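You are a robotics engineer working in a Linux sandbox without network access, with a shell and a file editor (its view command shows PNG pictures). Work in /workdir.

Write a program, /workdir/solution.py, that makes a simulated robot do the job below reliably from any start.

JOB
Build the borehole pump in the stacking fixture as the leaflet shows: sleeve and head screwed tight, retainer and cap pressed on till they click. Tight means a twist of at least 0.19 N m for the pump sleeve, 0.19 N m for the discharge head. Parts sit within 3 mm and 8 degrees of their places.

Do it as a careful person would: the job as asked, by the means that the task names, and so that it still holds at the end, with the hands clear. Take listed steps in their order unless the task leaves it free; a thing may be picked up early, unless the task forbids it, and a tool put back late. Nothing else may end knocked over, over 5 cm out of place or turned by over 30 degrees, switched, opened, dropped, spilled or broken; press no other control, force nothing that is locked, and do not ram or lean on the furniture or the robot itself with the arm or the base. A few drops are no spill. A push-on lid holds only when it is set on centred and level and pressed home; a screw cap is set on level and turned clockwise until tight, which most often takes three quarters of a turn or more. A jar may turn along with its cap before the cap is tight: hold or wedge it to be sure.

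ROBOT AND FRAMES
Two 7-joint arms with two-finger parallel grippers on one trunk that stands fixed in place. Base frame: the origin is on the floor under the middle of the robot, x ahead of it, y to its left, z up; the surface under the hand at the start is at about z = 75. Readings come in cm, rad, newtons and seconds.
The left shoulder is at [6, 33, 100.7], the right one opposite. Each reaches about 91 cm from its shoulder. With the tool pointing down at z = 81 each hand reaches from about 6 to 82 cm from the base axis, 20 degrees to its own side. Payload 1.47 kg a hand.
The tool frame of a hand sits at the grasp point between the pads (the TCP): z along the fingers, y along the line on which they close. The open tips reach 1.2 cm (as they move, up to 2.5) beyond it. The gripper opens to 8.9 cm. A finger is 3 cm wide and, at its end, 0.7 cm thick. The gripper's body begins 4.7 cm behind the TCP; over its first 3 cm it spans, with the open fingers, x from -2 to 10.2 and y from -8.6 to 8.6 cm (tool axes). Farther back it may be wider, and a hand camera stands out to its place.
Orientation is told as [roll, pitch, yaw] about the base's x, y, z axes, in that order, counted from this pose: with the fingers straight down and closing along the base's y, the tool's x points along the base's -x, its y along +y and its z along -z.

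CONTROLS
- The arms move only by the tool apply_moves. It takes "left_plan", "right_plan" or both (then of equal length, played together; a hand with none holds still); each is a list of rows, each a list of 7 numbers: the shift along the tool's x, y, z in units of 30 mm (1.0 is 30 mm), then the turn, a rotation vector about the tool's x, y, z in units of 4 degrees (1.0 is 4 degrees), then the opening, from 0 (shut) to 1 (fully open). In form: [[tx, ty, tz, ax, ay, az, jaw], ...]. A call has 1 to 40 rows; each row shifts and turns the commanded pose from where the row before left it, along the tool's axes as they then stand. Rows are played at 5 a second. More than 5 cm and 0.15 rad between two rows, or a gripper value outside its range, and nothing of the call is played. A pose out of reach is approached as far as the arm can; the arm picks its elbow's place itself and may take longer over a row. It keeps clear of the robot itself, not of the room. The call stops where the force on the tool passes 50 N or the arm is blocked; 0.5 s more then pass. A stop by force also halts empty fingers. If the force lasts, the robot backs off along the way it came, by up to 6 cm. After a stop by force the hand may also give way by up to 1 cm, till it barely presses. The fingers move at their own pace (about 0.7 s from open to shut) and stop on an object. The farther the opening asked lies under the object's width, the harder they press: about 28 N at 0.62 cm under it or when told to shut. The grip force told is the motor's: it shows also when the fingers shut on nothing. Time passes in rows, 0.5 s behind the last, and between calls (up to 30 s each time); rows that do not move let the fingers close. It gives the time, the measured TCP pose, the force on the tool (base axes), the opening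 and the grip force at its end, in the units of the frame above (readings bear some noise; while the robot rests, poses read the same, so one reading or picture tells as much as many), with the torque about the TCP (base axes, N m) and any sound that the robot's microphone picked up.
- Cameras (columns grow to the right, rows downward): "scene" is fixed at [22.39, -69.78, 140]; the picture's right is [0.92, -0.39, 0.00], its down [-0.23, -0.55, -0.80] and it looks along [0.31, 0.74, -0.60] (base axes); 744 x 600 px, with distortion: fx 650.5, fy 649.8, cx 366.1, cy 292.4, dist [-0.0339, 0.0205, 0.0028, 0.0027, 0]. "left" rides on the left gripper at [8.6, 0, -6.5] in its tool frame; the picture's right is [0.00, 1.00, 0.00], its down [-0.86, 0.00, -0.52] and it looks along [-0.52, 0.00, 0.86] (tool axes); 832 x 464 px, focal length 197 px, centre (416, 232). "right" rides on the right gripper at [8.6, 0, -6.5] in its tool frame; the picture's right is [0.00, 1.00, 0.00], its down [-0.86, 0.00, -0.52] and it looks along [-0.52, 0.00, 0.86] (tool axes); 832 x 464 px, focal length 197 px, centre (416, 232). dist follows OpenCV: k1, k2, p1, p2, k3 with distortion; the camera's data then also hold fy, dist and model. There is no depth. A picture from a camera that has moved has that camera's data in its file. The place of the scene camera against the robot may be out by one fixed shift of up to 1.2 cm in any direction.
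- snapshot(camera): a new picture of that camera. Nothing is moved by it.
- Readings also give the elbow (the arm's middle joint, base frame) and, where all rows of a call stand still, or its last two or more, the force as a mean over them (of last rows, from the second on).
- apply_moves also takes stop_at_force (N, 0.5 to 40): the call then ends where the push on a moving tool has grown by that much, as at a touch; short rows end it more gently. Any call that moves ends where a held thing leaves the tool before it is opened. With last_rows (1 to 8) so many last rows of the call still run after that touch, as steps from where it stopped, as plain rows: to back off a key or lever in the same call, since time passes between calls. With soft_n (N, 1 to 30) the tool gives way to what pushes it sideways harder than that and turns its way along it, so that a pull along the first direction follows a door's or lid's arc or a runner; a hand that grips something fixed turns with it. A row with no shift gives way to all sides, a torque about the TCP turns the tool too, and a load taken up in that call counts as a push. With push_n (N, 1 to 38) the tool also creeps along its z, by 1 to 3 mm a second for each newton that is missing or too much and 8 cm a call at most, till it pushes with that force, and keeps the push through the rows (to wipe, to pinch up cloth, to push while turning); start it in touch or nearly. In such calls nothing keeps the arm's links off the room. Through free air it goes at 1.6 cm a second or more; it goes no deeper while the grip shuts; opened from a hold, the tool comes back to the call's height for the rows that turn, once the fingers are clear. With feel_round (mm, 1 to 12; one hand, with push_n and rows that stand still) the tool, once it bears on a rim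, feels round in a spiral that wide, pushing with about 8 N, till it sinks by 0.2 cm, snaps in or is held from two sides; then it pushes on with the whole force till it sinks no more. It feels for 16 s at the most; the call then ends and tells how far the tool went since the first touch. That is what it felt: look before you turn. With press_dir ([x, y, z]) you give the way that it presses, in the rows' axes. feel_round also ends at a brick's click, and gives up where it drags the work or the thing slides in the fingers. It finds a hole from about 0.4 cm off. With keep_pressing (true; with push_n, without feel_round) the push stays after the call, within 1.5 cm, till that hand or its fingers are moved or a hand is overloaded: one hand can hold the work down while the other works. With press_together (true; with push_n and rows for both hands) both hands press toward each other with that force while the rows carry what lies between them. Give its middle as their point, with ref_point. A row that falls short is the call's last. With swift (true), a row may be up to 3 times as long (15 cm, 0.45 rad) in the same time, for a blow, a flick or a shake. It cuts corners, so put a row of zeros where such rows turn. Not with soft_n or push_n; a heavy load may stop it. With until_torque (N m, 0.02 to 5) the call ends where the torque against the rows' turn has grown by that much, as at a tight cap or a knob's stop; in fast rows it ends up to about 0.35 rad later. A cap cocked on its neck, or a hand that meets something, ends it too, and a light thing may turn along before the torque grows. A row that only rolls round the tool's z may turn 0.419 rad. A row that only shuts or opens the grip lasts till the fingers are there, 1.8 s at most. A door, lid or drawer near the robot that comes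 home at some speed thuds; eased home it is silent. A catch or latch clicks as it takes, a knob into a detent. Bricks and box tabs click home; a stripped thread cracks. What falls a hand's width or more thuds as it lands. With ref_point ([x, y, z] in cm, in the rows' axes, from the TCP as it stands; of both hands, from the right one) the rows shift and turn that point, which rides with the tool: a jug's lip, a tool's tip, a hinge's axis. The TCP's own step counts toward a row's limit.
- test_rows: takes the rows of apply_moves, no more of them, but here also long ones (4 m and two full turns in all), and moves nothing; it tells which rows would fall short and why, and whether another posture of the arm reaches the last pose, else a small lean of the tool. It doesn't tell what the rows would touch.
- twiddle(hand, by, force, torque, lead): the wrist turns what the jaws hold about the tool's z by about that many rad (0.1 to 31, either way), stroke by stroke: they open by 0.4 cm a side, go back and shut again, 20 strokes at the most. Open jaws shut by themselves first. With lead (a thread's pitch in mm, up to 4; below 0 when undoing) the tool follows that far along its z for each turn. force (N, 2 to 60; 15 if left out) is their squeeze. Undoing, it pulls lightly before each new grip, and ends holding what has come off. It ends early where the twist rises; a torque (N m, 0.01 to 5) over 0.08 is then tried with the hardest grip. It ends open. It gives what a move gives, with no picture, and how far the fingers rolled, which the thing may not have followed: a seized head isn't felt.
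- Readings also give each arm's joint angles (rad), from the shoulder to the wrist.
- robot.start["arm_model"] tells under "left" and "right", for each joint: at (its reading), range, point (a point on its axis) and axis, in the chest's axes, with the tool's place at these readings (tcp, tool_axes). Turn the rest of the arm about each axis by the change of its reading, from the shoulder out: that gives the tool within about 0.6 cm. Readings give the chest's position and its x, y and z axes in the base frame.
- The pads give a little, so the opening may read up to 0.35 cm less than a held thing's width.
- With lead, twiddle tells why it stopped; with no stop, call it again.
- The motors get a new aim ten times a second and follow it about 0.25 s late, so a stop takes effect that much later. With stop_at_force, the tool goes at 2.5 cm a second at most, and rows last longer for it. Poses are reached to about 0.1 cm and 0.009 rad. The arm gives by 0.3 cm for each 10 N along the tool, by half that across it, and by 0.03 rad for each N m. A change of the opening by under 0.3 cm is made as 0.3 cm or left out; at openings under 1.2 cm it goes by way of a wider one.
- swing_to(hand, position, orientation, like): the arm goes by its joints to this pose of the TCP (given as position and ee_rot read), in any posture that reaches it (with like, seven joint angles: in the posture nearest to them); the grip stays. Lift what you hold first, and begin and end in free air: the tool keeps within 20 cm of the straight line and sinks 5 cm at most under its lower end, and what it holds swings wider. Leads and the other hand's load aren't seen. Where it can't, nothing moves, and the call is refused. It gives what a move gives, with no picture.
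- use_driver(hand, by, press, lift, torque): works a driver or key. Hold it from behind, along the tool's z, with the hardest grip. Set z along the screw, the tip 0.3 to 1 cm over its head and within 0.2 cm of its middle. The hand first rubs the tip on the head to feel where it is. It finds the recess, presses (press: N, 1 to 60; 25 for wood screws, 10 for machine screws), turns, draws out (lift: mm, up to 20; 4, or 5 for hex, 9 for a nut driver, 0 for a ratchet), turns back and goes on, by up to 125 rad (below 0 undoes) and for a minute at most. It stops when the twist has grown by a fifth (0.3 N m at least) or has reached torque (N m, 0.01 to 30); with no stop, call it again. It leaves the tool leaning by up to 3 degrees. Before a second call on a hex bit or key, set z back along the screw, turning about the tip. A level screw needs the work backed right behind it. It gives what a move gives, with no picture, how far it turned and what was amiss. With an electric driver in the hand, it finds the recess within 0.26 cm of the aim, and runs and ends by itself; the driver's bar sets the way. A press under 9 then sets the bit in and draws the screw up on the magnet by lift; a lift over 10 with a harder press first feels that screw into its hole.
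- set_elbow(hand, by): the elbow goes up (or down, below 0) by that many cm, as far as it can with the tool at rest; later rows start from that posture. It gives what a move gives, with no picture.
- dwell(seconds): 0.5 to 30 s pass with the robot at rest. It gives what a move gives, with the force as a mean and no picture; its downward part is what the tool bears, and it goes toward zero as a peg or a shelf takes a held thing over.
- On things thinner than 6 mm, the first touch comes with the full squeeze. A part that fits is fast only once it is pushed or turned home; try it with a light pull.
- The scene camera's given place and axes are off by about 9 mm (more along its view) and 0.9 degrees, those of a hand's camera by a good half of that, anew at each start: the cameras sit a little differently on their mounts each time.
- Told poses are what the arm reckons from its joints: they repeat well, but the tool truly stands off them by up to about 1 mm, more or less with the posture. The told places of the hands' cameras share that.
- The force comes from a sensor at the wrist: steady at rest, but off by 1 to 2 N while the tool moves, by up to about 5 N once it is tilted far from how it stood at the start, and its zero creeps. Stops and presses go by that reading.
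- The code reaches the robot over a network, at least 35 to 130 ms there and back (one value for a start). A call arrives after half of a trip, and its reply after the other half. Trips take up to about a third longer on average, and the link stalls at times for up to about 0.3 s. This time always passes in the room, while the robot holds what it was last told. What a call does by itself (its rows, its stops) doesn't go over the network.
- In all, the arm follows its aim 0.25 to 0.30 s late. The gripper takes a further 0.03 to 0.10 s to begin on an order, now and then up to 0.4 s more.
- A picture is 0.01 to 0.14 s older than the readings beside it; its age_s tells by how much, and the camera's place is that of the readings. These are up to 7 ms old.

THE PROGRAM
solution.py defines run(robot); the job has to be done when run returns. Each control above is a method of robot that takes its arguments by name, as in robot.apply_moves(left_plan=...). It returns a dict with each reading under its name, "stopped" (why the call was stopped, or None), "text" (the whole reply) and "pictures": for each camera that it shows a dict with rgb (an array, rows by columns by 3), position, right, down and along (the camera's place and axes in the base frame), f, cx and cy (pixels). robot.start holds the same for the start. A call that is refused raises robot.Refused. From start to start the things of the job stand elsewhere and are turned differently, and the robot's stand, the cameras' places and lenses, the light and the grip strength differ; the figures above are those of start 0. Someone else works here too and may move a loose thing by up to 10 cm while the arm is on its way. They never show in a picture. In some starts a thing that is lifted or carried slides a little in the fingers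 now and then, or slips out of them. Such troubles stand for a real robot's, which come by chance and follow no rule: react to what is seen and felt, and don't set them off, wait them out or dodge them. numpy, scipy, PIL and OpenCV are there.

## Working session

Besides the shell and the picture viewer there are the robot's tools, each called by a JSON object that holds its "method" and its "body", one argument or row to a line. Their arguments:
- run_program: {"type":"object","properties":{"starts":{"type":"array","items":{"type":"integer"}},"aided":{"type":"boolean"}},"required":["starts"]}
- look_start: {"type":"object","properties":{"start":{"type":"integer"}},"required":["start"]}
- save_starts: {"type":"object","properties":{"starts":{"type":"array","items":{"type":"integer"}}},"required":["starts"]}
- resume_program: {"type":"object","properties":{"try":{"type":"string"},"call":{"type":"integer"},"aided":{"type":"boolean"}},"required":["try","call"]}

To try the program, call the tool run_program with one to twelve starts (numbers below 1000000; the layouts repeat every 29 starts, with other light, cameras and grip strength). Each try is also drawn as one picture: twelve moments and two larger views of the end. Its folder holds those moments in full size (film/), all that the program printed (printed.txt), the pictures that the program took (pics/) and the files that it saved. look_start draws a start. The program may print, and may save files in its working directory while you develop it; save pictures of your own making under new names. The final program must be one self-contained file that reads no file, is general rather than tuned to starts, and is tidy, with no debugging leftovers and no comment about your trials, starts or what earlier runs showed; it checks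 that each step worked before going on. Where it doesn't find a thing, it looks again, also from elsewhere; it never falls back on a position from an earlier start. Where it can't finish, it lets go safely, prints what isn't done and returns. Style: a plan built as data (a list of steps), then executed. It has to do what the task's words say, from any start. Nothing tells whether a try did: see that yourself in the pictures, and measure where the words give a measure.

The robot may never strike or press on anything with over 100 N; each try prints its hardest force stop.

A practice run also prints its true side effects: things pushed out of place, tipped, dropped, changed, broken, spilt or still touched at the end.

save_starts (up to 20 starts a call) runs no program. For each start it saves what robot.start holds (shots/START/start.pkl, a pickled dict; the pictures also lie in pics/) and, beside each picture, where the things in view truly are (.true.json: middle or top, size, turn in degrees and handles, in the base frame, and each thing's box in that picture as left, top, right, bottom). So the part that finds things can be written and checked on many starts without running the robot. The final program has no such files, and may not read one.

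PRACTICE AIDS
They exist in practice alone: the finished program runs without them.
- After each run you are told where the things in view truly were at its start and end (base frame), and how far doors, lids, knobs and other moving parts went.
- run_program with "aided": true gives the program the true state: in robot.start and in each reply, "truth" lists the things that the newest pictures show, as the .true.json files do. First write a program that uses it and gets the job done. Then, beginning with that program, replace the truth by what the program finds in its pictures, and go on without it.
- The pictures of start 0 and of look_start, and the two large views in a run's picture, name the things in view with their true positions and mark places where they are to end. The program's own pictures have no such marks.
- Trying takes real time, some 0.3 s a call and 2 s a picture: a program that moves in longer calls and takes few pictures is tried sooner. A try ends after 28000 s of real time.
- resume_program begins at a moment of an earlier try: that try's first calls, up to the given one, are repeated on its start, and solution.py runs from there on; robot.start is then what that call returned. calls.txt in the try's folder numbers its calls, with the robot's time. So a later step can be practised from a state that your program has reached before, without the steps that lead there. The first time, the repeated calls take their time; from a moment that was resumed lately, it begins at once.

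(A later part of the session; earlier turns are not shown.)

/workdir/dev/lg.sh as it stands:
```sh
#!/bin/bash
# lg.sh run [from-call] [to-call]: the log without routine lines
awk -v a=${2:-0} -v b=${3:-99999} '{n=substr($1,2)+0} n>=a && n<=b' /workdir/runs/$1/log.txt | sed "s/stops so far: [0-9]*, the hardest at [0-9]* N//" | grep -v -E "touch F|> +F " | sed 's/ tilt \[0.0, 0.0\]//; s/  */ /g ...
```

{"method": "run_program", "body": {
  "starts": [58,65,68,69,70,71,72,73,75,76],
  "aided": true
}}

```text
start 58: the program ran to its end; ended at 1104 s after 481 calls; force stops 0; side effects: none; picture: runs/024_start58/film.png
truly, at the start (base frame, cm): intake housing middle [46.4, 23.5, 77.8], turned 50.0 degrees; pump shaft middle [56.1, 29.0, 82.5], turned -69.0 degrees; stage impeller middle [34.5, 18.3, 76.2], turned -118.0 degrees; stage diffuser middle [61.5, 3.9, 76.2], turned -112.0 degrees; stage impeller middle [48.6, 42.1, 76.2], turned -40.0 degrees; stage diffuser middle [39.2, 8.6, 76.2], turned 151.0 degrees; stage impeller middle [35.3, 27.2, 76.2], turned 56.0 degrees; stage diffuser middle [32.0, -23.6, 76.2], turned 154.0 degrees; stage impeller middle [38.3, 39.9, 76.2], turned 140.0 degrees; stage diffuser middle [40.5, -1.8, 76.2], turned -76.0 degrees; top bearing middle [60.5, 19.0, 75.8], turned 55.0 degrees; valve poppet middle [57.4, -8.6, 76.8], turned 36.0 degrees; pump sleeve middle [74.0, -23.1, 77.7], turned -69.0 degrees; discharge head middle [41.6, -20.3, 77.5], turned -53.0 degrees; valve retainer middle [50.3, -12.7, 75.9], turned -90.0 degrees; outlet cap middle [50.9, -24.4, 75.6], turned 150.0 degrees
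truly, at the end (base frame, cm): intake housing middle [53.0, 10.0, 78.8], turned 31.0 degrees; pump shaft middle [53.0, 10.1, 85.9], turned -90.0 degrees; stage diffuser middle [53.0, 10.1, 87.6], turned -37.0 degrees; stage diffuser middle [53.0, 10.1, 90.0], turned 149.0 degrees; stage impeller middle [53.0, 10.1, 90.0], turned 30.0 degrees; stage diffuser middle [53.0, 10.1, 85.2], turned -132.0 degrees; stage diffuser middle [53.0, 10.0, 82.8], turned -76.0 degrees; top bearing middle [53.0, 10.1, 92.0], turned 7.0 degrees; valve poppet middle [53.0, 10.1, 96.5], turned 56.0 degrees; pump sleeve middle [53.0, 10.0, 87.3], turned -173.0 degrees; discharge head middle [53.0, 10.0, 95.0], turned -21.0 degrees; valve retainer middle [53.0, 10.0, 97.8], turned -77.0 degrees; outlet cap middle [53.0, 10.0, 98.4], turned -180.0 degrees; shaft block middle [56.1, 29.1, 76.2], turned -69.0 degrees
Setback: the impeller has been moved.
The pump is built.

start 65: the program ran to its end; ended at 918 s after 388 calls; force stops 0; side effects: none; picture: runs/024_start65/film.png
truly, at the start (base frame, cm): intake housing middle [32.7, -4.6, 77.8], turned 148.0 degrees; pump shaft middle [51.9, 15.7, 82.5], turned -103.0 degrees; stage impeller middle [35.6, 17.1, 76.2], turned 146.0 degrees; stage diffuser middle [33.1, -14.3, 76.2], turned -178.0 degrees; stage impeller middle [28.0, 2.9, 76.2], turned 180.0 degrees; stage diffuser middle [28.9, -21.0, 76.2], turned 95.0 degrees; stage impeller middle [28.0, 11.8, 76.2], turned 120.0 degrees; stage diffuser middle [24.5, -9.7, 76.2], turned -9.0 degrees; stage impeller middle [40.4, 31.8, 76.2], turned 14.0 degrees; stage diffuser middle [54.1, -43.7, 76.2], turned -120.0 degrees; top bearing middle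 [32.7, 33.6, 75.8], turned 110.0 degrees; valve poppet middle [32.0, -39.7, 76.8], turned 66.0 degrees; pump sleeve middle [50.1, -8.7, 77.7], turned 118.0 degrees; discharge head middle [46.4, -17.5, 77.5], turned -91.0 degrees; valve retainer middle [53.0, -33.0, 75.9], turned -154.0 degrees; outlet cap middle [30.6, -30.2, 75.6], turned 54.0 degrees
truly, at the end (base frame, cm): intake housing middle [43.0, 0.0, 78.8], turned 150.0 degrees; pump shaft middle [43.0, 0.0, 85.9], turned -167.0 degrees; stage impeller middle [43.0, 0.0, 90.0], turned 131.0 degrees; stage diffuser middle [43.1, 0.0, 87.6], turned -164.0 degrees; stage diffuser middle [43.0, 0.0, 90.0], turned 108.0 degrees; stage diffuser middle [43.1, 0.0, 85.2], turned 20.0 degrees; stage diffuser middle [43.0, 0.1, 82.8], turned -2.0 degrees; top bearing middle [43.0, 0.0, 92.0], turned -57.0 degrees; valve poppet middle [43.1, 0.0, 96.5], turned -127.0 degrees; pump sleeve middle [43.0, 0.0, 87.3], turned -48.0 degrees; discharge head middle [43.0, 0.0, 95.0], turned -72.0 degrees; valve retainer middle [43.0, 0.0, 97.8], turned -108.0 degrees; outlet cap middle [43.0, 0.0, 98.4], turned -79.0 degrees
The pump is built.

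start 68: the program ran to its end; ended at 941 s after 403 calls; force stops 0; side effects: none; picture: runs/024_start68/film.png
truly, at the start (base frame, cm): intake housing middle [34.4, 32.2, 77.8], turned 156.0 degrees; pump shaft middle [47.5, 28.3, 82.5], turned -130.0 degrees; stage impeller middle [24.3, 31.1, 76.2], turned 22.0 degrees; stage diffuser middle [48.8, -31.4, 76.2], turned -156.0 degrees; stage impeller middle [21.8, 50.7, 76.2], turned -98.0 degrees; stage diffuser middle [40.5, 2.0, 76.2], turned -59.0 degrees; stage impeller middle [30.2, 41.0, 76.2], turned 80.0 degrees; stage diffuser middle [31.3, 22.6, 76.2], turned -2.0 degrees; stage impeller middle [42.4, 61.6, 76.2], turned 25.0 degrees; stage diffuser middle [30.3, -19.2, 76.2], turned 56.0 degrees; top bearing middle [45.1, 47.1, 75.8], turned 116.0 degrees; valve poppet middle [27.8, 11.8, 76.8], turned -104.0 degrees; pump sleeve middle [26.4, -4.6, 77.7], turned -71.0 degrees; discharge head middle [40.9, -16.1, 77.5], turned 90.0 degrees; valve retainer middle [52.0, 0.7, 75.9], turned -107.0 degrees; outlet cap middle [49.3, -16.3, 75.6], turned -20.0 degrees
truly, at the end (base frame, cm): intake housing middle [43.0, 15.0, 78.8], turned 92.0 degrees; pump shaft middle [43.0, 15.0, 85.9], turned -149.0 degrees; stage diffuser middle [43.0, 15.1, 85.2], turned -111.0 degrees; stage diffuser middle [43.0, 15.0, 87.6], turned -58.0 degrees; stage diffuser middle [43.0, 15.1, 82.8], turned -121.0 degrees; stage diffuser middle [43.0, 15.0, 90.0], turned 177.0 degrees; top bearing middle [43.0, 15.0, 92.0], turned 72.0 degrees; valve poppet middle [43.1, 15.0, 96.5], turned -126.0 degrees; pump sleeve middle [43.0, 15.0, 87.3], turned 113.0 degrees; discharge head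 middle [43.0, 15.0, 95.0], turned 108.0 degrees; valve retainer middle [43.0, 15.0, 97.8], turned -92.0 degrees; outlet cap middle [43.0, 15.0, 98.4], turned 10.0 degrees; shaft block middle [47.4, 28.2, 76.2], turned -130.0 degrees
The pump is built.

start 69: the program ran to its end; ended at 957 s after 409 calls; force stops 0; side effects: none; picture: runs/024_start69/film.png
truly, at the start (base frame, cm): intake housing middle [47.3, -10.2, 77.8], turned -179.0 degrees; pump shaft middle [51.5, 14.2, 82.5], turned -100.0 degrees; stage impeller middle [28.1, 19.5, 76.2], turned 7.0 degrees; stage diffuser middle [43.4, -29.7, 76.2], turned -14.0 degrees; stage impeller middle [70.5, 29.9, 76.2], turned 3.0 degrees; stage diffuser middle [29.1, -6.8, 76.2], turned -87.0 degrees; stage impeller middle [46.7, 33.3, 76.2], turned 59.0 degrees; stage diffuser middle [53.3, -18.5, 76.2], turned 34.0 degrees; stage impeller middle [40.2, 25.5, 76.2], turned 7.0 degrees; stage diffuser middle [42.0, -39.1, 76.2], turned 171.0 degrees; top bearing middle [47.4, 24.3, 75.8], turned -161.0 degrees; valve poppet middle [58.7, -26.3, 76.8], turned -100.0 degrees; pump sleeve middle [33.9, -17.3, 77.7], turned 27.0 degrees; discharge head middle [57.1, 5.8, 77.5], turned 83.0 degrees; valve retainer middle [52.4, -39.2, 75.9], turned 57.0 degrees; outlet cap middle [30.7, -30.5, 75.6], turned -40.0 degrees
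truly, at the end (base frame, cm): intake housing middle [48.0, 0.0, 78.8], turned -149.0 degrees; pump sleeve middle [48.0, 0.0, 87.3], turned -89.0 degrees; discharge head middle [48.0, 0.0, 95.0], turned 67.0 degrees; valve retainer middle [48.0, 0.0, 97.8], turned 118.0 degrees; outlet cap middle [48.0, 0.0, 98.4], turned -56.0 degrees
Setback: the head slipped out of the fingers.
Setback: the head slipped out of the fingers.
The pump is built.

start 70: the program ran to its end; ended at 886 s after 384 calls; force stops 0; side effects: none; picture: runs/024_start70/film.png
truly, at the start (base frame, cm): intake housing middle [64.1, 28.8, 77.8], turned 59.0 degrees; pump shaft middle [68.1, 12.1, 82.5], turned -91.0 degrees; stage impeller middle [53.4, 27.0, 76.2], turned 61.0 degrees; stage diffuser middle [50.0, -47.7, 76.2], turned -84.0 degrees; stage impeller middle [49.9, 2.8, 76.2], turned -131.0 degrees; stage diffuser middle [40.9, -5.6, 76.2], turned 150.0 degrees; stage impeller middle [40.4, 17.6, 76.2], turned 66.0 degrees; stage diffuser middle [49.5, -26.7, 76.2], turned 93.0 degrees; stage impeller middle [52.3, 39.7, 76.2], turned 159.0 degrees; stage diffuser middle [62.1, -11.8, 76.2], turned -26.0 degrees; top bearing middle [52.1, 12.9, 75.8], turned 90.0 degrees; valve poppet middle [52.1, -35.9, 76.8], turned 108.0 degrees; pump sleeve middle [49.0, -15.9, 77.7], turned 171.0 degrees; discharge head middle [75.8, -36.1, 77.5], turned -29.0 degrees; valve retainer middle [64.1, -39.9, 75.9], turned 128.0 degrees; outlet cap middle [60.2, -26.3, 75.6], turned -78.0 degrees
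truly, at the end (base frame, cm): intake housing middle [58.0, 0.0, 78.8], turned 31.0 degrees; pump shaft middle [58.0, 0.0, 85.9], turned -133.0 degrees; stage impeller middle [58.0, 0.0, 90.0], turned 47.0 degrees; stage diffuser middle [58.0, 0.0, 85.2], turned -38.0 degrees; stage diffuser middle [58.0, 0.0, 82.8], turned -119.0 degrees; stage diffuser middle [58.0, 0.0, 87.6], turned 94.0 degrees; stage diffuser middle [58.0, 0.0, 90.0], turned -40.0 degrees; top bearing middle [58.0, 0.0, 92.0], turned 92.0 degrees; valve poppet middle [58.0, 0.1, 96.5], turned 136.0 degrees; pump sleeve middle [58.0, 0.0, 87.3], turned 24.0 degrees; discharge head middle [58.0, 0.0, 95.0], turned 7.0 degrees; outlet cap middle [58.0, 0.0, 98.4], turned -48.0 degrees
Setback: the impeller is not where it was seen.
The pump is built.

start 71: the program ran to its end; ended at 1041 s after 484 calls; force stops 0; side effects: none; picture: runs/024_start71/film.png
truly, at the start (base frame, cm): intake housing middle [46.6, 9.4, 77.8], turned 27.0 degrees; pump shaft middle [67.0, 24.8, 82.5], turned -113.0 degrees; stage impeller middle [70.4, 37.9, 76.2], turned -56.0 degrees; stage diffuser middle [63.9, -18.1, 76.2], turned 108.0 degrees; stage impeller middle [54.9, 27.3, 76.2], turned 61.0 degrees; stage diffuser middle [49.8, -4.5, 76.2], turned 75.0 degrees; stage impeller middle [41.1, 23.6, 76.2], turned -19.0 degrees; stage diffuser middle [47.2, -28.2, 76.2], turned 83.0 degrees; stage impeller middle [55.5, 37.9, 76.2], turned -79.0 degrees; stage diffuser middle [39.1, -16.2, 76.2], turned 128.0 degrees; top bearing middle [37.4, 38.4, 75.8], turned -95.0 degrees; valve poppet middle [80.3, -22.7, 76.8], turned -37.0 degrees; pump sleeve middle [55.3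, -19.6, 77.7], turned -91.0 degrees; discharge head middle [64.4, -8.9, 77.5], turned -165.0 degrees; valve retainer middle [66.4, -35.1, 75.9], turned 44.0 degrees; outlet cap middle [68.7, -0.5, 75.6], turned -12.0 degrees
truly, at the end (base frame, cm): intake housing middle [58.0, 5.0, 78.8], turned 30.0 degrees; pump shaft middle [58.0, 5.0, 85.9], turned -151.0 degrees; stage diffuser middle [58.0, 5.0, 90.0], turned 138.0 degrees; stage impeller middle [58.0, 5.0, 90.0], turned 32.0 degrees; stage diffuser middle [58.0, 5.0, 85.2], turned 0.0 degrees; stage diffuser middle [58.0, 5.0, 82.8], turned 113.0 degrees; stage diffuser middle [58.0, 5.0, 87.6], turned 129.0 degrees; top bearing middle [58.0, 5.0, 92.0], turned -140.0 degrees; pump sleeve middle [58.0, 5.0, 87.3], turned 39.0 degrees; discharge head middle [58.0, 5.0, 95.0], turned -153.0 degrees; outlet cap middle [58.0, 5.0, 98.4], turned 63.0 degrees
Setback: the housing does not come to rest on its seat.
Setback: the right hand was stopped on its way: it fell short.
The pump is built.

start 72: the program ran to its end; ended at 1112 s after 488 calls; force stops 0; side effects: none; picture: runs/024_start72/film.png
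truly, at the start (base frame, cm): intake housing middle [56.4, 42.6, 77.8], turned 22.0 degrees; pump shaft middle [47.7, 20.8, 82.5], turned -65.0 degrees; stage impeller middle [34.8, 27.4, 76.2], turned 152.0 degrees; stage diffuser middle [32.2, 2.5, 76.2], turned 51.0 degrees; stage impeller middle [41.6, 42.7, 76.2], turned 21.0 degrees; stage diffuser middle [47.4, -33.6, 76.2], turned 102.0 degrees; stage impeller middle [49.9, 51.3, 76.2], turned -157.0 degrees; stage diffuser middle [35.9, -8.6, 76.2], turned -89.0 degrees; stage impeller middle [33.8, 12.0, 76.2], turned -171.0 degrees; stage diffuser middle [41.2, 9.4, 76.2], turned -122.0 degrees; top bearing middle [52.1, 31.4, 75.8], turned 39.0 degrees; valve poppet middle [46.1, -2.9, 76.8], turned -71.0 degrees; pump sleeve middle [56.8, -13.4, 77.7], turned 91.0 degrees; discharge head middle [56.5, -3.3, 77.5], turned -172.0 degrees; valve retainer middle [49.8, -16.7, 75.9], turned 43.0 degrees; outlet cap middle [61.6, -29.5, 75.6], turned 153.0 degrees
truly, at the end (base frame, cm): intake housing middle [53.0, 10.0, 78.8], turned -29.0 degrees; pump shaft middle [53.0, 10.0, 85.9], turned -91.0 degrees; stage impeller middle [53.0, 10.0, 90.0], turned 151.0 degrees; stage diffuser middle [53.0, 10.0, 85.2], turned -23.0 degrees; stage diffuser middle [53.0, 10.1, 87.6], turned 147.0 degrees; stage diffuser middle [53.0, 10.0, 82.8], turned -89.0 degrees; stage diffuser middle [53.0, 10.0, 90.0], turned -122.0 degrees; top bearing middle [53.0, 10.0, 92.0], turned 10.0 degrees; valve poppet middle [53.0, 10.0, 96.5], turned -55.0 degrees; pump sleeve middle [53.0, 10.0, 87.3], turned 44.0 degrees; discharge head middle [53.0, 10.0, 95.0], turned -148.0 degrees; valve retainer middle [53.0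, 10.0, 97.8], turned 73.0 degrees; outlet cap middle [53.0, 10.0, 98.4], turned -168.0 degrees; shaft block middle [47.7, 20.9, 76.2], turned -65.0 degrees
Setback: the housing slipped out of the fingers.
The pump is built.

start 73: the program ran to its end; ended at 1021 s after 431 calls; force stops 0; side effects: none; picture: runs/024_start73/film.png
truly, at the start (base frame, cm): intake housing middle [43.0, 33.7, 77.8], turned 140.0 degrees; pump shaft middle [39.9, 19.2, 82.5], turned -103.0 degrees; stage impeller middle [32.3, 21.6, 76.2], turned 175.0 degrees; stage diffuser middle [25.7, 5.0, 76.2], turned 180.0 degrees; stage impeller middle [24.8, 41.8, 76.2], turned 97.0 degrees; stage diffuser middle [27.9, -26.7, 76.2], turned -9.0 degrees; stage impeller middle [27.0, 11.9, 76.2], turned 174.0 degrees; stage diffuser middle [24.0, -17.8, 76.2], turned 71.0 degrees; stage impeller middle [33.5, 8.3, 76.2], turned 59.0 degrees; stage diffuser middle [44.4, -12.3, 76.2], turned 158.0 degrees; top bearing middle [28.5, 28.5, 75.8], turned 175.0 degrees; valve poppet middle [21.7, -30.3, 76.8], turned -165.0 degrees; pump sleeve middle [28.8, -6.8, 77.7], turned -115.0 degrees; discharge head middle [29.7, -37.0, 77.5], turned 64.0 degrees; valve retainer middle [42.2, -24.3, 75.9], turned 142.0 degrees; outlet cap middle [50.5, -38.7, 75.6], turned -65.0 degrees
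truly, at the end (base frame, cm): intake housing middle [43.0, 0.0, 78.8], turned 91.0 degrees; pump sleeve middle [43.0, 0.0, 87.3], turned 83.0 degrees; discharge head middle [43.0, 0.0, 95.0], turned -15.0 degrees; valve retainer middle [43.0, 0.0, 97.8], turned 172.0 degrees; outlet cap middle [43.0, 0.0, 98.4], turned -21.0 degrees; shaft block middle [39.9, 19.2, 76.2], turned -103.0 degrees
Setback: the fingers met something on their way down to the impeller.
The pump is built.

start 75: the program ran to its end; ended at 1016 s after 455 calls; force stops 0; side effects: none; picture: runs/024_start75/film.png
truly, at the start (base frame, cm): intake housing middle [35.9, 22.5, 77.8], turned -94.0 degrees; pump shaft middle [65.5, 29.1, 82.5], turned -100.0 degrees; stage impeller middle [40.9, 30.2, 76.2], turned -105.0 degrees; stage diffuser middle [54.3, 24.1, 76.2], turned -125.0 degrees; stage impeller middle [39.1, 5.0, 76.2], turned 135.0 degrees; stage diffuser middle [59.3, -3.1, 76.2], turned 122.0 degrees; stage impeller middle [55.3, 55.0, 76.2], turned -107.0 degrees; stage diffuser middle [48.8, -10.5, 76.2], turned 165.0 degrees; stage impeller middle [61.8, 40.4, 76.2], turned 85.0 degrees; stage diffuser middle [50.2, -1.1, 76.2], turned -68.0 degrees; top bearing middle [77.6, 39.1, 75.8], turned 83.0 degrees; valve poppet middle [43.0, -24.0, 76.8], turned 101.0 degrees; pump sleeve middle [67.7, 16.6, 77.7], turned -84.0 degrees; discharge head middle [45.2, 19.5, 77.5], turned 40.0 degrees; valve retainer middle [64.7, -20.9, 75.9], turned -108.0 degrees; outlet cap middle [40.8, -13.9, 75.6], turned 90.0 degrees
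truly, at the end (base frame, cm): intake housing middle [58.0, 10.0, 78.8], turned -89.0 degrees; valve poppet middle [58.0, 10.1, 96.5], turned 175.0 degrees; pump sleeve middle [58.0, 10.0, 87.3], turned -36.0 degrees; discharge head middle [58.0, 10.0, 95.0], turned 28.0 degrees; valve retainer middle [58.0, 10.0, 97.8], turned -82.0 degrees; outlet cap middle [58.0, 10.0, 98.4], turned 119.0 degrees; shaft block middle [65.4, 29.2, 76.2], turned -100.0 degrees
Setback: the impeller slipped out of the fingers.
Setback: the sleeve has been moved.
The pump is built.

start 76: the program ran to its end; ended at 981 s after 418 calls; force stops 0; side effects: none; picture: runs/024_start76/film.png
truly, at the start (base frame, cm): intake housing middle [36.7, 33.8, 77.8], turned 47.0 degrees; pump shaft middle [55.0, 14.9, 82.5], turned -90.0 degrees; stage impeller middle [39.1, 20.6, 76.2], turned 56.0 degrees; stage diffuser middle [42.4, -16.3, 76.2], turned 133.0 degrees; stage impeller middle [48.9, 38.9, 76.2], turned -36.0 degrees; stage diffuser middle [59.1, -35.4, 76.2], turned 162.0 degrees; stage impeller middle [30.8, 24.6, 76.2], turned -168.0 degrees; stage diffuser middle [28.8, 6.4, 76.2], turned 154.0 degrees; stage impeller middle [46.3, 14.9, 76.2], turned 117.0 degrees; stage diffuser middle [30.3, -30.9, 76.2], turned -44.0 degrees; top bearing middle [56.1, 28.3, 75.8], turned -60.0 degrees; valve poppet middle [29.0, -10.7, 76.8], turned -91.0 degrees; pump sleeve middle [41.9, -41.2, 77.7], turned -90.0 degrees; discharge head middle [49.4, -24.3, 77.5], turned 7.0 degrees; valve retainer middle [49.6, -13.4, 75.9], turned -79.0 degrees; outlet cap middle [37.9, 6.9, 75.6], turned -155.0 degrees
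truly, at the end (base frame, cm): intake housing middle [48.0, 0.0, 78.8], turned -29.0 degrees; pump shaft middle [48.0, 0.0, 85.9], turned -139.0 degrees; stage diffuser middle [48.0, 0.1, 85.2], turned -135.0 degrees; stage diffuser middle [47.9, 0.1, 87.6], turned -151.0 degrees; stage diffuser middle [48.0, 0.0, 82.8], turned 80.0 degrees; stage diffuser middle [47.9, 0.1, 90.0], turned 138.0 degrees; top bearing middle [48.0, 0.0, 92.0], turned -100.0 degrees; valve poppet middle [48.0, 0.1, 96.5], turned -93.0 degrees; pump sleeve middle [48.0, 0.0, 87.3], turned 68.0 degrees; discharge head middle [48.0, 0.0, 95.0], turned 43.0 degrees; valve retainer middle [48.0, 0.0, 97.8], turned -63.0 degrees; outlet cap middle [48.0, 0.0, 98.4], turned -140.0 degrees
Setback: the housing is not where it was seen.
The pump is built.
```

```bash
cd /workdir; ls runs | tail -20; grep -n PRINT runs/024_start71/log.txt | cut -c1-220; echo; grep -n PRINT runs/024_start73/log.txt | cut -c1-220
```

```text
023_start33
023_start38
023_start45
023_start57
023_start59
023_start60
023_start61
023_start63
023_start64
023_start66
024_start58
024_start65
024_start68
024_start69
024_start70
024_start71
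024_start72
024_start73
024_start75
024_start76
84:[138 222s] PRINT Setback: the housing does not come to rest on its seat.
346:[463 998s] PRINT Setback: the right hand was stopped on its way: it fell short.
361:[483 1036s] PRINT The pump is built.

72:[105 210s] PRINT Setback: the fingers met something on their way down to the impeller.
327:[430 1016s] PRINT The pump is built.
```

```bash
cd /workdir; cat src/a_head.py src/a_plan.py src/k_builder.py
```

```text
"""Builds the borehole pump in the stacking fixture, in the order of the leaflet.

PLAN lists the steps and run() carries them out. The hand cameras find the fixture and the parts; each part is then
taken up, lined up by sight, lowered by feel and finished as its step says: let go, screwed tight or clicked home.
A step that has not worked is tried again, and a part that was moved or has fallen is looked for anew.

Lengths are in cm and angles in rad, unless a name or comment says otherwise.
"""
from dataclasses import dataclass, field
from functools import cached_property
from itertools import islice

import cv2
import numpy as np
from scipy import ndimage, optimize
from scipy.spatial.distance import cdist
from scipy.spatial.transform import Rotation


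# ---------------------------------------------------------------- the plan

@dataclass(frozen=True)
class Step:
    """One step of the leaflet. Heights are those of the part's foot over the bench."""
    kind: str
    onto: str                  # the part that it is lined up with
    entry: float               # where it first meets that part
    seat: float                # where it comes to rest
    slack: float = 0.3         # how far from its seat it may seem to stand
    finish: str = "release"    # or "screw" or "click"
    sinks: float = 0.0         # how much farther that takes it
    key: float = 0.0           # for a hexagon: its misfit for each rad that it is turned amiss
    leans: tuple = (0.0, -0.26, -0.52, -0.75, 0.26, 0.52)    # of the tool against the part's axis, the best first
    gauge: object = None       # a dry fit that tells which end of the part is its top
    on_bench: bool = False     # done on a part that stands loose


STAGE_FLOOR, STAGE_HEIGHT, SHAFT_TIP = 6.6, 2.4, 17.8
PAST_SHAFT = (-0.6, -0.68, 0.6, -0.78)    # leans that let the bare shaft pass beside the gripper
STRAIGHT = (0.0,)
THREAD = 18.7                             # how far a threaded part turns till it is tight

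# On the thread in the sleeve's top the head rests a little over this seat; in the other end it sinks under it.
HEAD_IN_SLEEVE = Step("head", "sleeve", 13.4, 12.12, 0.65, leans=STRAIGHT, on_bench=True)


def stage(number):
    """An impeller on the shaft's hexagon, and a diffuser over it."""
    seat = STAGE_FLOOR + number * STAGE_HEIGHT
    leans = PAST_SHAFT if number < 2 else Step.leans
    return [Step("impeller", "shaft", SHAFT_TIP, seat, key=0.8, leans=leans),
            Step("diffuser", "shaft", SHAFT_TIP, seat, leans=leans)]


PLAN = [
    Step("housing", "fixture", 2.2, 1.0, 0.45, key=2.0),
    Step("shaft", "housing", 6.6, 4.0, 0.9),
    *stage(0), *stage(1), *stage(2), *stage(3),
    Step("bearing", "shaft", SHAFT_TIP, 16.2),
    Step("sleeve", "bearing", 17.5, 6.15, 0.35, "screw", 0.55, leans=STRAIGHT, gauge=HEAD_IN_SLEEVE),
    Step("head", "sleeve", 19.0, 17.95, 0.35, "screw", 0.45, leans=STRAIGHT),
    Step("poppet", "head", 22.5, 19.6, 1.0),
    Step("retainer", "head", 22.9, 21.97, 0.25, "click", 0.1, leans=STRAIGHT),
    Step("cap", "retainer", 23.65, 22.9, 0.22, "click", 0.2, leans=STRAIGHT),
]
STEP_OF = {step.kind: step for step in PLAN}    # the last step for each kind of part


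# ---------------------------------------------------------------- building

SIXTH = np.pi / 3


class WayIn:
    """Weighs where the way in lies, as a change of x, y and spin, from the touches that did not find it."""

    def __init__(self, around, key, centred):
        shifts = [0.0] if centred else np.arange(-0.51, 0.52, 0.03)
        spins = np.radians(np.arange(-30, 30, 1.5)) if key else [0.0]
        grid = np.stack(np.meshgrid(shifts, shifts, spins, indexing="ij"), -1)
        self.prior = (1 + (grid[..., :2] ** 2).sum(-1) / 0.14 ** 2) ** -2 / (1 + (grid[..., 2] * key / 0.08) ** 2)
        self.guesses, self.key, self.centred = grid + around, key, centred
        self.misfits, self.heights = [], []

    def misfit(self, place):
        off = self.guesses - place
        return np.hypot(off[..., 0], off[..., 1]) * (not self.centred) + self.key * np.abs(wrap(off[..., 2], SIXTH))

    def note(self, aimed, touched, height):
        self.misfits.append(self.misfit(touched))
        self.heights.append(height)
        self.prior = self.prior * (0.03 + ramp(np.minimum(self.misfit(aimed), self.misfits[-1]), 0.03, 0.11))

    def best(self):
        """The likeliest place. On a chamfer, a touch is the deeper the nearer it is to the way in."""
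        misfits, heights = np.array(self.misfits), np.reshape(self.heights, (-1, 1, 1, 1))
        agreement = 0.0
        for slope in (0, 1, 2):
            floors = heights - slope * np.minimum(misfits, 0.25)
            agreement = agreement + np.prod(1 / (1 + ((floors - floors.mean(0)) / 0.08) ** 2), 0)
        weights = ndimage.gaussian_filter(self.prior * agreement, 1.0, mode="nearest")
        return self.guesses[np.unravel_index(weights.argmax(), weights.shape)]


class Builder(Handler):
    """Carries out the steps of the plan."""

    def fetch(self, step):
        """Takes up a part so that it can go to its seat; if need be it first stands it up or in a better place."""
        for _ in range(9):
            parts = self.seek(step.kind)
            if step.gauge and parts[0].upright and not self.bench.sleeve_proved:
                self.prove_sleeve(step.gauge)
                continue
            choice = self.choose_for(step, parts)
            if choice:
                self.pick(step, *choice)
                return choice[0]
            if not (self.restand(step, parts) or self.clear_around(parts[0])):
                break
        raise Trouble("the %s cannot be taken hold of" % step.kind)

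    def clear_around(self, part):
        """Moves away the nearest of the loose parts that hem this one in. Returns whether there was one to move."""
        gaps = {other: cdist(other.surface(), part.surface()).min() for other in self.bench.loose
                if other is not part and not self.bench.in_block(other)}
        near = [other for other in sorted(gaps, key=gaps.get) if gaps[other] < 7]
        return any(self.restand(STEP_OF[other.kind], [other]) for other in near)

    def prove_sleeve(self, gauge):
        """Rests the head in the standing sleeve: how deep it sinks tells which end is up."""
        hand = self.fetch(gauge)
        home = self.bench.on_floor(hand.origin.spot) if hand.origin.spot[2] < BENCH_Z + 1.5 else None
        self.insert(hand, gauge)
        height = self.height_of_load(hand)
        hand.move(hand.pos + 3 * UP, step=0.3)
        over = height - self.set_down(hand, home) - gauge.seat
        if 0.1 < abs(over) < 0.45 and self.bench.parts(gauge.onto):
            sleeve = self.bench.parts(gauge.onto)[0]
            sleeve.become(sleeve if over > 0 else sleeve.reversed())
            self.bench.sleeve_proved = True

    def height_of_load(self, hand):
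        self.check_load(hand, self.look(hand))
        return hand.held().pos[2] - BENCH_Z

    def sight_mouth(self, hand, step, view):
        """Where the axis of the part that takes the held one passes the height of entry."""
        if step.on_bench:
            self.confirm(self.bench.parts(step.onto)[0], view, blockers=[hand.held()])
        axis = self.base(hand, step)
        if not step.on_bench and step.onto != "shaft":
            built = self.bench.last(step.onto)
            target, blockers = Part(built.kind, np.r_[axis[:2], built.pos[2]], built.rot), self.bench.blockers(built)
            fitted, support = fit(target, [view], (0.1, 0.1, 0.05, 0, 0, 0), 4, blockers + [hand.held()])
            if support < 0.22 and Sighting(view, target, blockers + [hand.held()]).share > 0.3:
                raise Trouble("the %s is no longer in its place" % step.onto)
            axis = fitted.pos if support > 0.6 else axis
        return np.r_[axis[:2], BENCH_Z + step.entry]

    def bring(self, hand, foot, spin, within=0.04):
        """Moves the held part upright to a place, till the measured pose bears that out."""
        hand.move(*pose_for(hand.load, foot, spin), step=1.0, rest=1)
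        for _ in range(2):
            miss = foot - hand.held().pos
            if np.linalg.norm(miss[:2]) < within:
                break
            hand.move(hand.pos + miss, rest=1)

    def line_up(self, hand, step):
        """Brings the held part over its seat. Returns its spin and the place where it is to enter."""
        base, spins = self.base(hand, step), self.key_angle + SIXTH * np.arange(6) if step.key else SPINS
        spin = self.placing(hand, hand.load, base + step.seat * UP, step.entry + 2 - step.seat, spins)
        if spin is None:
            raise Setback("the %s cannot be brought to its seat as it is held" % step.kind)
        pos, rot = pose_for(hand.load, base + (step.entry + 1.6) * UP, spin)
        obstacles = self.obstacles(hand)
        asides = [pos + shift * heading(yaw_of(rot)) for shift in (3.5, 2.0)]
        self.travel(hand, next((aside for aside in asides if hand.reaches(aside, rot, obstacles)
                                and headroom(aside, rot, hand.boxes(), obstacles) > 0.8), pos), rot)
        view = self.look(hand)
        self.check_load(hand, view)
        mouth = self.sight_mouth(hand, step, view)
        pos, rot = pose_for(hand.load, mouth + 1.6 * UP, spin)
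        hand.play(hand.path([(np.r_[hand.pos[:2], pos[2]], hand.rot), (pos, rot)], 1.5))
        self.bring(hand, mouth + 0.5 * UP, spin)
        return spin, mouth

    def lower(self, hand, stations):
        """Lowers the held part through (foot, step) stations till it touches. Returns the foot's height."""
        offset, poses, start = hand.pos - hand.held().pos, [], (hand.pos, hand.rot)
        for foot, step in stations:
            if foot[2] + offset[2] < start[0][2]:
                poses += hand.line(start, (foot + offset, hand.rot), step)
                start = poses[-1]
        hand.play(poses, stop_at_force=6)
        return hand.held().pos[2] - BENCH_Z

    def insert(self, hand, step):
        """Lowers the held part onto its seat, feeling for the way in where it is held up."""
        spin, mouth = self.line_up(hand, step)
        seat, change, way = np.r_[mouth[:2], BENCH_Z + step.seat], np.zeros(3), None
        narrow = mouth - min(2.2 if step.onto == "shaft" else 0.8, step.entry - step.seat) * UP
        stations = [(narrow, 0.14), (seat + 0.8 * UP, 0.45), (seat - (step.slack + 0.6) * UP, 0.12)]
        for touch in range(24):
            height = self.lower(hand, [(foot + np.r_[change[:2], 0], pace) for foot, pace in stations])
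            believed = hand.held().pos
            if abs(height - step.seat) > step.slack and touch % 6 == 0:
                height = self.height_of_load(hand)
            guided = step.onto == "shaft" and height < step.seat + 1.3 and touch > 7
            if guided or height < step.seat + step.slack:
                break
            if np.linalg.norm(hand.held().pos - believed) < 0.12:
                if way is None or height < min(way.heights) - 0.45:
                    at_key = abs(height - step.entry + 1.6 * (step.onto == "shaft")) < 0.6
                    way = WayIn(change, step.key * at_key, at_key and step.kind == "impeller")
                way.note(change, np.r_[(hand.held().pos - mouth)[:2], change[2]], height)
                change = way.best()
            hand.move(hand.pos + 0.4 * UP)
            self.bring(hand, np.r_[mouth[:2] + change[:2], BENCH_Z + height + 0.4], spin + change[2], 0.06)
        if not guided and abs(height - step.seat) > step.slack + 0.25 * (height < step.seat):
            hand.move(np.r_[(hand.pos + mouth - hand.held().pos)[:2], hand.pos[2]])
            hand.move(hand.pos + (step.entry + 1.5 - height) * UP, step=1.0)
            raise Setback("the %s does not come to rest on its seat" % step.kind)
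        if step.kind == "shaft" or step.key:
            self.key_angle = spin + change[2]

    def leave(self, hand):
        """Lets the held part go on the stack and lifts the fingers clear. Returns the part."""
        part = hand.held()
        self.let_go(hand, max(self.bench.top(), part.top) + 1.5)
        return part

    def release(self, hand, step):
        """Lets the part go and checks that it sits on its seat."""
        part, seated = self.leave(hand), Part(step.kind, self.axis[hand] + step.seat * UP)
        views = [self.look(hand)]
        fitted, support = fit(seated, views, (0.15, 0.15, 0.1, 0.01, 0.01, 0), 5, self.bench.blockers())
        if not borne_out(fitted, support, views) or fitted.pos[2] > seated.pos[2] + 0.3:
            hand.lost = part
            raise Setback("the %s needs a second look" % step.kind)

    def screw(self, hand, step):
        """Turns the part clockwise till the twist shows it to be tight, and checks that it has gone its turns."""
        part, rolled, tight = hand.held(), 0.0, False
        hand.load = None
        while not tight and rolled < 2 * THREAD:
            angle, stopped = hand.twiddle(24, torque=0.3)
            rolled, tight = rolled + max(angle, 1.0), "torque asked" in stopped
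        if tight and rolled < 0.7 * THREAD:
            hand.twiddle(-rolled - 1)
        self.let_go(hand, part.top + 1.5)
        if not tight or rolled < 0.7 * THREAD:
            hand.lost = part
            raise Setback("the %s has not taken its thread" % step.kind)

    def click(self, hand, step):
        """Presses the part home with the shut fingertips till it is heard to snap in."""
        part = self.leave(hand)
        hand.grip(0)
        over = np.r_[part.middle[:2], part.top + tip_reach(0) + 0.3]
        for force in (28, 36):
            if "snap" not in hand.heard:
                hand.move(over, step=0.5, rest=1)
                hand.press(force)
        hand.move(over + 1.5 * UP, step=0.5)
        if "snap" not in hand.heard:
            hand.lost = part
            raise Setback("the %s has not clicked home" % step.kind)

    def find_on_seat(self, hand, step):
        """The step's part where it stands on or over its seat, or None."""
        base, blockers = self.base(hand, step), self.bench.blockers() + [self.bench.fixture]
        ghost = Part(step.kind, base + min(step.entry, step.seat + 2) * UP)
        views = [self.look(hand)] + self.glances(hand, ghost, 0.8)
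        fits = [fit(Part(step.kind, base + height * UP), views, (0.15, 0.15, 0.2, 0.04, 0.04, 0), 3, blockers)
                for height in np.arange(step.seat - step.sinks, step.entry + 0.3, 0.45)]
        part, support = max(fits, key=lambda one: evidence(one[0], views, blockers))
        return part if borne_out(part, support, views) else None

    def recover(self, hand):
        """Finds out where a part has got to that has left the fingers. Returns whether its step is done."""
        lost, step = hand.lost, hand.errand
        hand.opening = lost.size.radius * 2 + 1
        self.let_go(hand, max(lost.top + 1.5, BENCH_Z + lost.size.height + 3))
        part = None
        if np.linalg.norm(lost.pos - hand.origin.pos) < 4.5:
            part, support = self.bench.sight(hand.origin, [self.look(hand)])
            part = part if support > 0.6 else None
        seated = False
        if part is None and step.kind == lost.kind and (not step.on_bench or self.bench.parts(step.onto)) \
                and np.linalg.norm((lost.pos - self.base(hand, step))[:2]) < 4.5:
            part = self.find_on_seat(hand, step)
            seated = part is not None and step.finish == "release" and not step.on_bench \
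                and part.pos[2] < BENCH_Z + step.seat + 0.35
        hand.lost = None
        if part is None:
            self.bench.loose.append(lost)
            self.bench.forget(lost, dropped=True)
        elif not seated:
            self.bench.loose.append(part)
        return seated

    def make_room(self):
        """Before the stack grows, moves away the parts that it would hem in."""
        self.catch_up()
        bench = self.bench
        for part in [part for part in bench.loose if part.kind not in ("housing", "shaft")]:
            step, distance = STEP_OF[part.kind], np.linalg.norm((part.middle - bench.fixture.pos)[:2])
            if part in bench.loose and distance < (19 if part.lying else 15):
                bench.built = [Part(done.kind, bench.fixture.pos + done.seat * UP) for done in PLAN[:PLAN.index(step)]]
                hemmed = part.lying or not self.handy(part, step)
                bench.built = []
                if hemmed:
                    self.restand(step, [part])

    def build(self, step):
        """One attempt at a step, after clearing up what the attempt before has left."""
        if self.active.lost is not None and self.recover(self.active):
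            return
        if self.active.load is not None:
            self.set_down(self.active)
        if not self.bench.built:
            self.make_room()
        hand = self.fetch(step)
        hand.heard = ""
        self.insert(hand, step)
        getattr(self, step.finish)(hand, step)

    def persist(self, attempts, action, *arguments):
        """Makes attempts at an action till it has worked. Returns whether it has."""
        for _ in range(attempts):
            try:
                action(*arguments)
                return True
            except (Setback, self.robot.Refused) as setback:
                print("Setback: %s." % setback)
        return False

    def carry_out(self, step):
        if not self.persist(12, self.build, step):
            raise Trouble("the %s could not be fitted" % step.kind)
        self.bench.built.append(Part(step.kind, self.bench.fixture.pos + (step.seat - step.sinks) * UP))

    def stand_clear(self):
        """Puts down what is still held, and takes the hand away from the work."""
        if self.active.load is not None:
            self.set_down(self.active)
        self.active.opening = FULL_GAP
        self.park(self.active)


def run(robot):
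    builder, done = Builder(robot), 0
    try:
        if not builder.persist(3, builder.survey):
            raise Trouble("the bench could not be looked over")
        for step in PLAN:
            builder.carry_out(step)
            done += 1
        print("The pump is built.")
    except Exception as trouble:
        print("Stopped: %s. Not fitted: %s." % (trouble, ", ".join(step.kind for step in PLAN[done:])))
    if not builder.persist(4, builder.stand_clear):
        print("The %s hand could not be taken away from the work." % builder.active.name)
```

```bash
cd /workdir; W=200 dev/lg.sh 024_start71 30 150; echo ......; W=200 dev/lg.sh 024_start71 445 470
```

```text
[31 85s] fit housing r7 sup 0.92 at [46.46, 9.47, 75.0] d [0.15, -0.09, 0.0]
[34 90s] fit housing r4 sup 0.69 at [46.36, 9.5, 75.0] d [-0.1, 0.03, 0.0]
[35 91s] closed gap 5.52 joints [0.0, 0.3, 0.5, 2.2, -0.2, 0.6, 0.2]
[37 93s] fit housing r3 sup 0.95 at [46.42, 9.43, 80.22] d [0.07, -0.08, 0.12] tilt [0.2, -0.1]
[37 93s] fit housing r3 sup 0.43 at [46.17, 9.75, 78.55] d [-0.18, 0.23, 0.1] tilt [1.8, -0.9]
[37 93s] fit housing r14 sup 0.95 at [46.42, 9.43, 80.22] d [0.07, -0.08, 0.12] tilt [0.2, -0.1]
[39 96s] fit housing r3 sup 0.94 at [54.54, 5.46, 78.99] d [0.06, -0.02, 0.09] tilt [0.3, -0.1]
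[39 96s] fit housing r3 sup 0.38 at [54.16, 5.65, 77.28] d [-0.32, 0.16, 0.03] tilt [1.8, -0.1]
[39 96s] fit housing r14 sup 0.94 at [54.54, 5.46, 79.0] d [0.07, -0.02, 0.1] tilt [0.3, -0.1]
[39 96s] fit fixture r4 sup 0.79 at [57.93, 5.01, 74.97] d [0.0, -0.03, -0.03]
[39 96s] mouth-axis [0.0, -0.03, 2.2] joints [0.1, 0.5, 0.4, 1.8, -0.2, 0.9, 0.5]
[44 104s] lowered to 2.21 off axis [-0.04, -0.04] F [-0.8, 0.6, -3.0] gap 5.52
[45 104s] fit housing r3 sup 0.93 at [57.89, 5.02, 77.22] d [0.0, 0.03, 0.01] tilt [0.3, -0.2]
[45 104s] fit housing r3 sup 0.45 at [57.87, 5.02, 75.61] d [-0.02, 0.02, 0.05] tilt [0.5, -0.0]
[45 104s] fit housing r14 sup 0.93 at [57.89, 5.02, 77.22] d [0.0, 0.03, 0.01] tilt [0.3, -0.2]
[45 104s] height 2.22
[48 108s] lowered to 2.29 off axis [0.12, -0.08] F [0.0, 0.1, -1.7] gap 5.52
[51 112s] lowered to 2.32 off axis [0.1, 0.08] F [0.0, 0.0, -1.5] gap 5.52
[54 116s] lowered to 2.31 off axis [-0.01, -0.13] F [-0.3, 0.6, -1.8] gap 5.52
[57 120s] lowered to 2.20 off axis [-0.06, -0.04] F [-0.6, 0.4, -2.7] gap 5.52
[60 124s] lowered to 2.21 off axis [-0.05, -0.03] F [0.7, -0.5, -2.0] gap 5.52
[65 130s] lowered to 2.20 off axis [-0.04, 0.0] F [-0.7, -0.1, -2.6] gap 5.52
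[66 130s] fit housing r3 sup 0.95 at [57.92, 5.01, 77.19] d [0.03, -0.03, -0.01] tilt [0.4, 0.1]
[66 130s] fit housing r3 sup 0.51 at [57.46, 4.98, 75.58] d [-0.43, -0.06, 0.03] tilt [3.0, -0.1]
[66 130s] fit housing r14 sup 0.95 at [57.92, 5.01, 77.19] d [0.03, -0.03, -0.01] tilt [0.4, 0.1]
[66 130s] height 2.19
[69 135s] lowered to 2.19 off axis [-0.02, -0.06] F [-1.1, 0.5, -3.3] gap 5.52
[72 139s] lowered to 2.18 off axis [0.0, -0.07] F [-0.3, -0.8, -2.6] gap 5.48
[75 143s] lowered to 2.29 off axis [0.12, -0.01] F [0.7, 0.1, -1.7] gap 5.48
[80 149s] lowered to 2.27 off axis [-0.02, -0.19] F [0.1, 0.1, -2.2] gap 5.48
[83 153s] lowered to 2.16 off axis [-0.01, -0.06] F [0.2, 0.0, -2.0] gap 5.48
[86 157s] lowered to 2.17 off axis [-0.04, -0.05] F [0.6, -0.4, -2.3] gap 5.48
[87 157s] fit housing r3 sup 0.95 at [57.89, 5.0, 77.2] d [0.01, 0.01, 0.03] tilt [0.5, -0.1]
[87 157s] fit housing r3 sup 0.51 at [57.89, 4.99, 75.53] d [0.0, 0.01, 0.01] tilt [0.3, 0.1]
[87 157s] fit housing r14 sup 0.95 at [57.89, 5.0, 77.21] d [0.01, 0.01, 0.03] tilt [0.5, -0.1]
[87 157s] height 2.20
[92 164s] lowered to 2.28 off axis [0.01, -0.06] F [-0.6, 0.5, -2.7] gap 5.48
[95 168s] lowered to 2.18 off axis [0.02, -0.05] F [-0.6, 0.4, -2.9] gap 5.48
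[100 174s] lowered to 2.27 off axis [0.01, -0.09] F [-0.8, 0.8, -2.8] gap 5.48
[105 180s] lowered to 2.24 off axis [0.02, -0.05] F [-0.4, -2.5, -2.3] gap 5.48
[109 185s] lowered to 2.31 off axis [-0.1, -0.07] F [0.3, 0.2, -1.8] gap 5.48
[112 190s] lowered to 2.17 off axis [0.0, -0.03] F [0.7, -1.3, -2.1] gap 5.48
[113 190s] fit housing r3 sup 0.92 at [57.92, 5.0, 77.16] d [-0.02, -0.01, -0.02] tilt [0.3, 0.0]
[113 190s] fit housing r3 sup 0.39 at [57.81, 5.04, 75.66] d [-0.13, 0.03, 0.13] tilt [1.1, -0.1]
[113 190s] fit housing r14 sup 0.92 at [57.91, 5.0, 77.16] d [-0.02, -0.01, -0.02] tilt [0.3, 0.0]
[113 190s] height 2.16
[117 196s] lowered to 2.20 off axis [0.01, -0.04] F [-0.7, -0.1, -2.9] gap 5.48
[120 200s] lowered to 2.14 off axis [-0.02, -0.05] F [0.1, -0.2, -2.2] gap 5.48
[124 205s] lowered to 2.15 off axis [-0.02, -0.04] F [0.9, -0.4, -1.9] gap 5.48
[129 211s] lowered to 2.20 off axis [0.02, -0.01] F [-1.0, -0.5, -2.8] gap 5.48
[133 216s] lowered to 2.18 off axis [-0.01, -0.05] F [2.2, -1.6, -1.9] gap 5.48
[138 222s] PRINT Setback: the housing does not come to rest on its seat.
[140 225s] fit housing r3 sup 0.90 at [40.98, 9.07, 79.14] d [-0.03, 0.0, 0.01] tilt [0.3, -0.2]
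[140 225s] fit housing r3 sup 0.45 at [40.79, 9.36, 77.55] d [-0.22, 0.29, 0.06] tilt [1.7, -1.3]
[140 225s] fit housing r14 sup 0.90 at [40.98, 9.07, 79.14] d [-0.03, 0.01, 0.01] tilt [0.3, -0.2]
[142 230s] bench touch at 0.11 True
[144 234s] SET DOWN housing [41.0, 9.0, 75.0] tilt 0 yaw 0
[144 234s] choose left housing [41.0, 9.0, 75.0] tilt 0 yaw 0 spin 75 lean 0.00 lower 0.0
[146 236s] fit housing r3 sup 0.75 at [40.9, 9.13, 75.0] d [-0.14, 0.09, 0.0]
[146 236s] fit housing r7 sup 0.75 at [40.9, 9.13, 75.0] d [-0.14, 0.09, 0.0]
[146 236s] foot_angle 34.5 n1
[148 239s] fit housing r7 sup 0.89 at [41.03, 9.04, 75.0] d [0.13, -0.08, 0.0]
......
[446 964s] fit retainer r3 sup 0.82 at [54.81, 3.5, 99.57] d [-0.03, 0.02, -0.02] tilt [0.2, -0.1]
[446 964s] fit retainer r3 sup 0.85 at [54.73, 3.46, 99.5] d [-0.11, -0.01, 0.36] tilt [0.9, 0.3]
[446 964s] fit retainer r14 sup 0.82 at [54.8, 3.49, 99.57] d [-0.04, 0.02, -0.02] tilt [0.4, 0.0]
[446 964s] fit head r4 sup 0.84 at [57.85, 5.05, 92.44] d [-0.03, -0.09, -0.06]
[446 964s] mouth-axis [-0.03, -0.09, 22.9] joints [0.5, 0.5, 0.2, 1.2, -0.1, 1.5, 0.2]
[451 971s] lowered to 23.00 off axis [-0.05, -0.1] F [0.1, -0.3, 0.5] gap 3.60
[452 971s] fit retainer r3 sup 0.88 at [57.91, 5.08, 98.03] d [0.07, 0.04, 0.03] tilt [-0.4, -0.5]
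[452 971s] fit retainer r3 sup 0.86 at [57.82, 5.03, 97.95] d [-0.01, -0.01, 0.39] tilt [0.2, -0.1]
[452 971s] fit retainer r14 sup 0.89 at [57.94, 5.1, 98.06] d [0.1, 0.06, 0.05] tilt [-0.8, -0.7]
[452 971s] height 23.03
[456 978s] lowered to 22.21 off axis [-0.1, -0.13] F [1.4, -0.1, -0.6] gap 3.60
[461 986s] <apply_moves> heard: snap F [-2.9, -2.2, 27.7] T [-0.2, 0.34, 0.06]
[461 986s] pressed 28 at [57.8, 5.15, 101.14] F [-1.8, -1.7, 19.4]
[462 988s] BUILT retainer
[462 988s] choose right cap [68.6, -0.4, 75.0] tilt 0 yaw 0 spin 225 lean 0.00 lower 0.0
[463 998s] <apply_moves> right hand out of reach, approached as far as the arm can: row 14 (row 14: the arm is stretched; short by 0.6 cm and 0.0 rad) F [-0.1, -0.1, 0.0] T [0.01, 0.0, 0.02]
[463 998s] PRINT Setback: the right hand was stopped on its way: it fell short.
[463 998s] choose right cap [68.6, -0.4, 75.0] tilt 0 yaw 0 spin 135 lean 0.00 lower 0.0
[465 1002s] fit cap r7 sup 0.89 at [68.5, -0.41, 75.0] d [-0.15, 0.04, 0.0]
[468 1006s] fit cap r4 sup 0.85 at [68.54, -0.4, 75.0] d [0.05, 0.0, 0.0]
[469 1008s] closed gap 4.20 joints [0.5, 1.1, -0.1, 0.9, 0.1, 1.1, 1.2]
```

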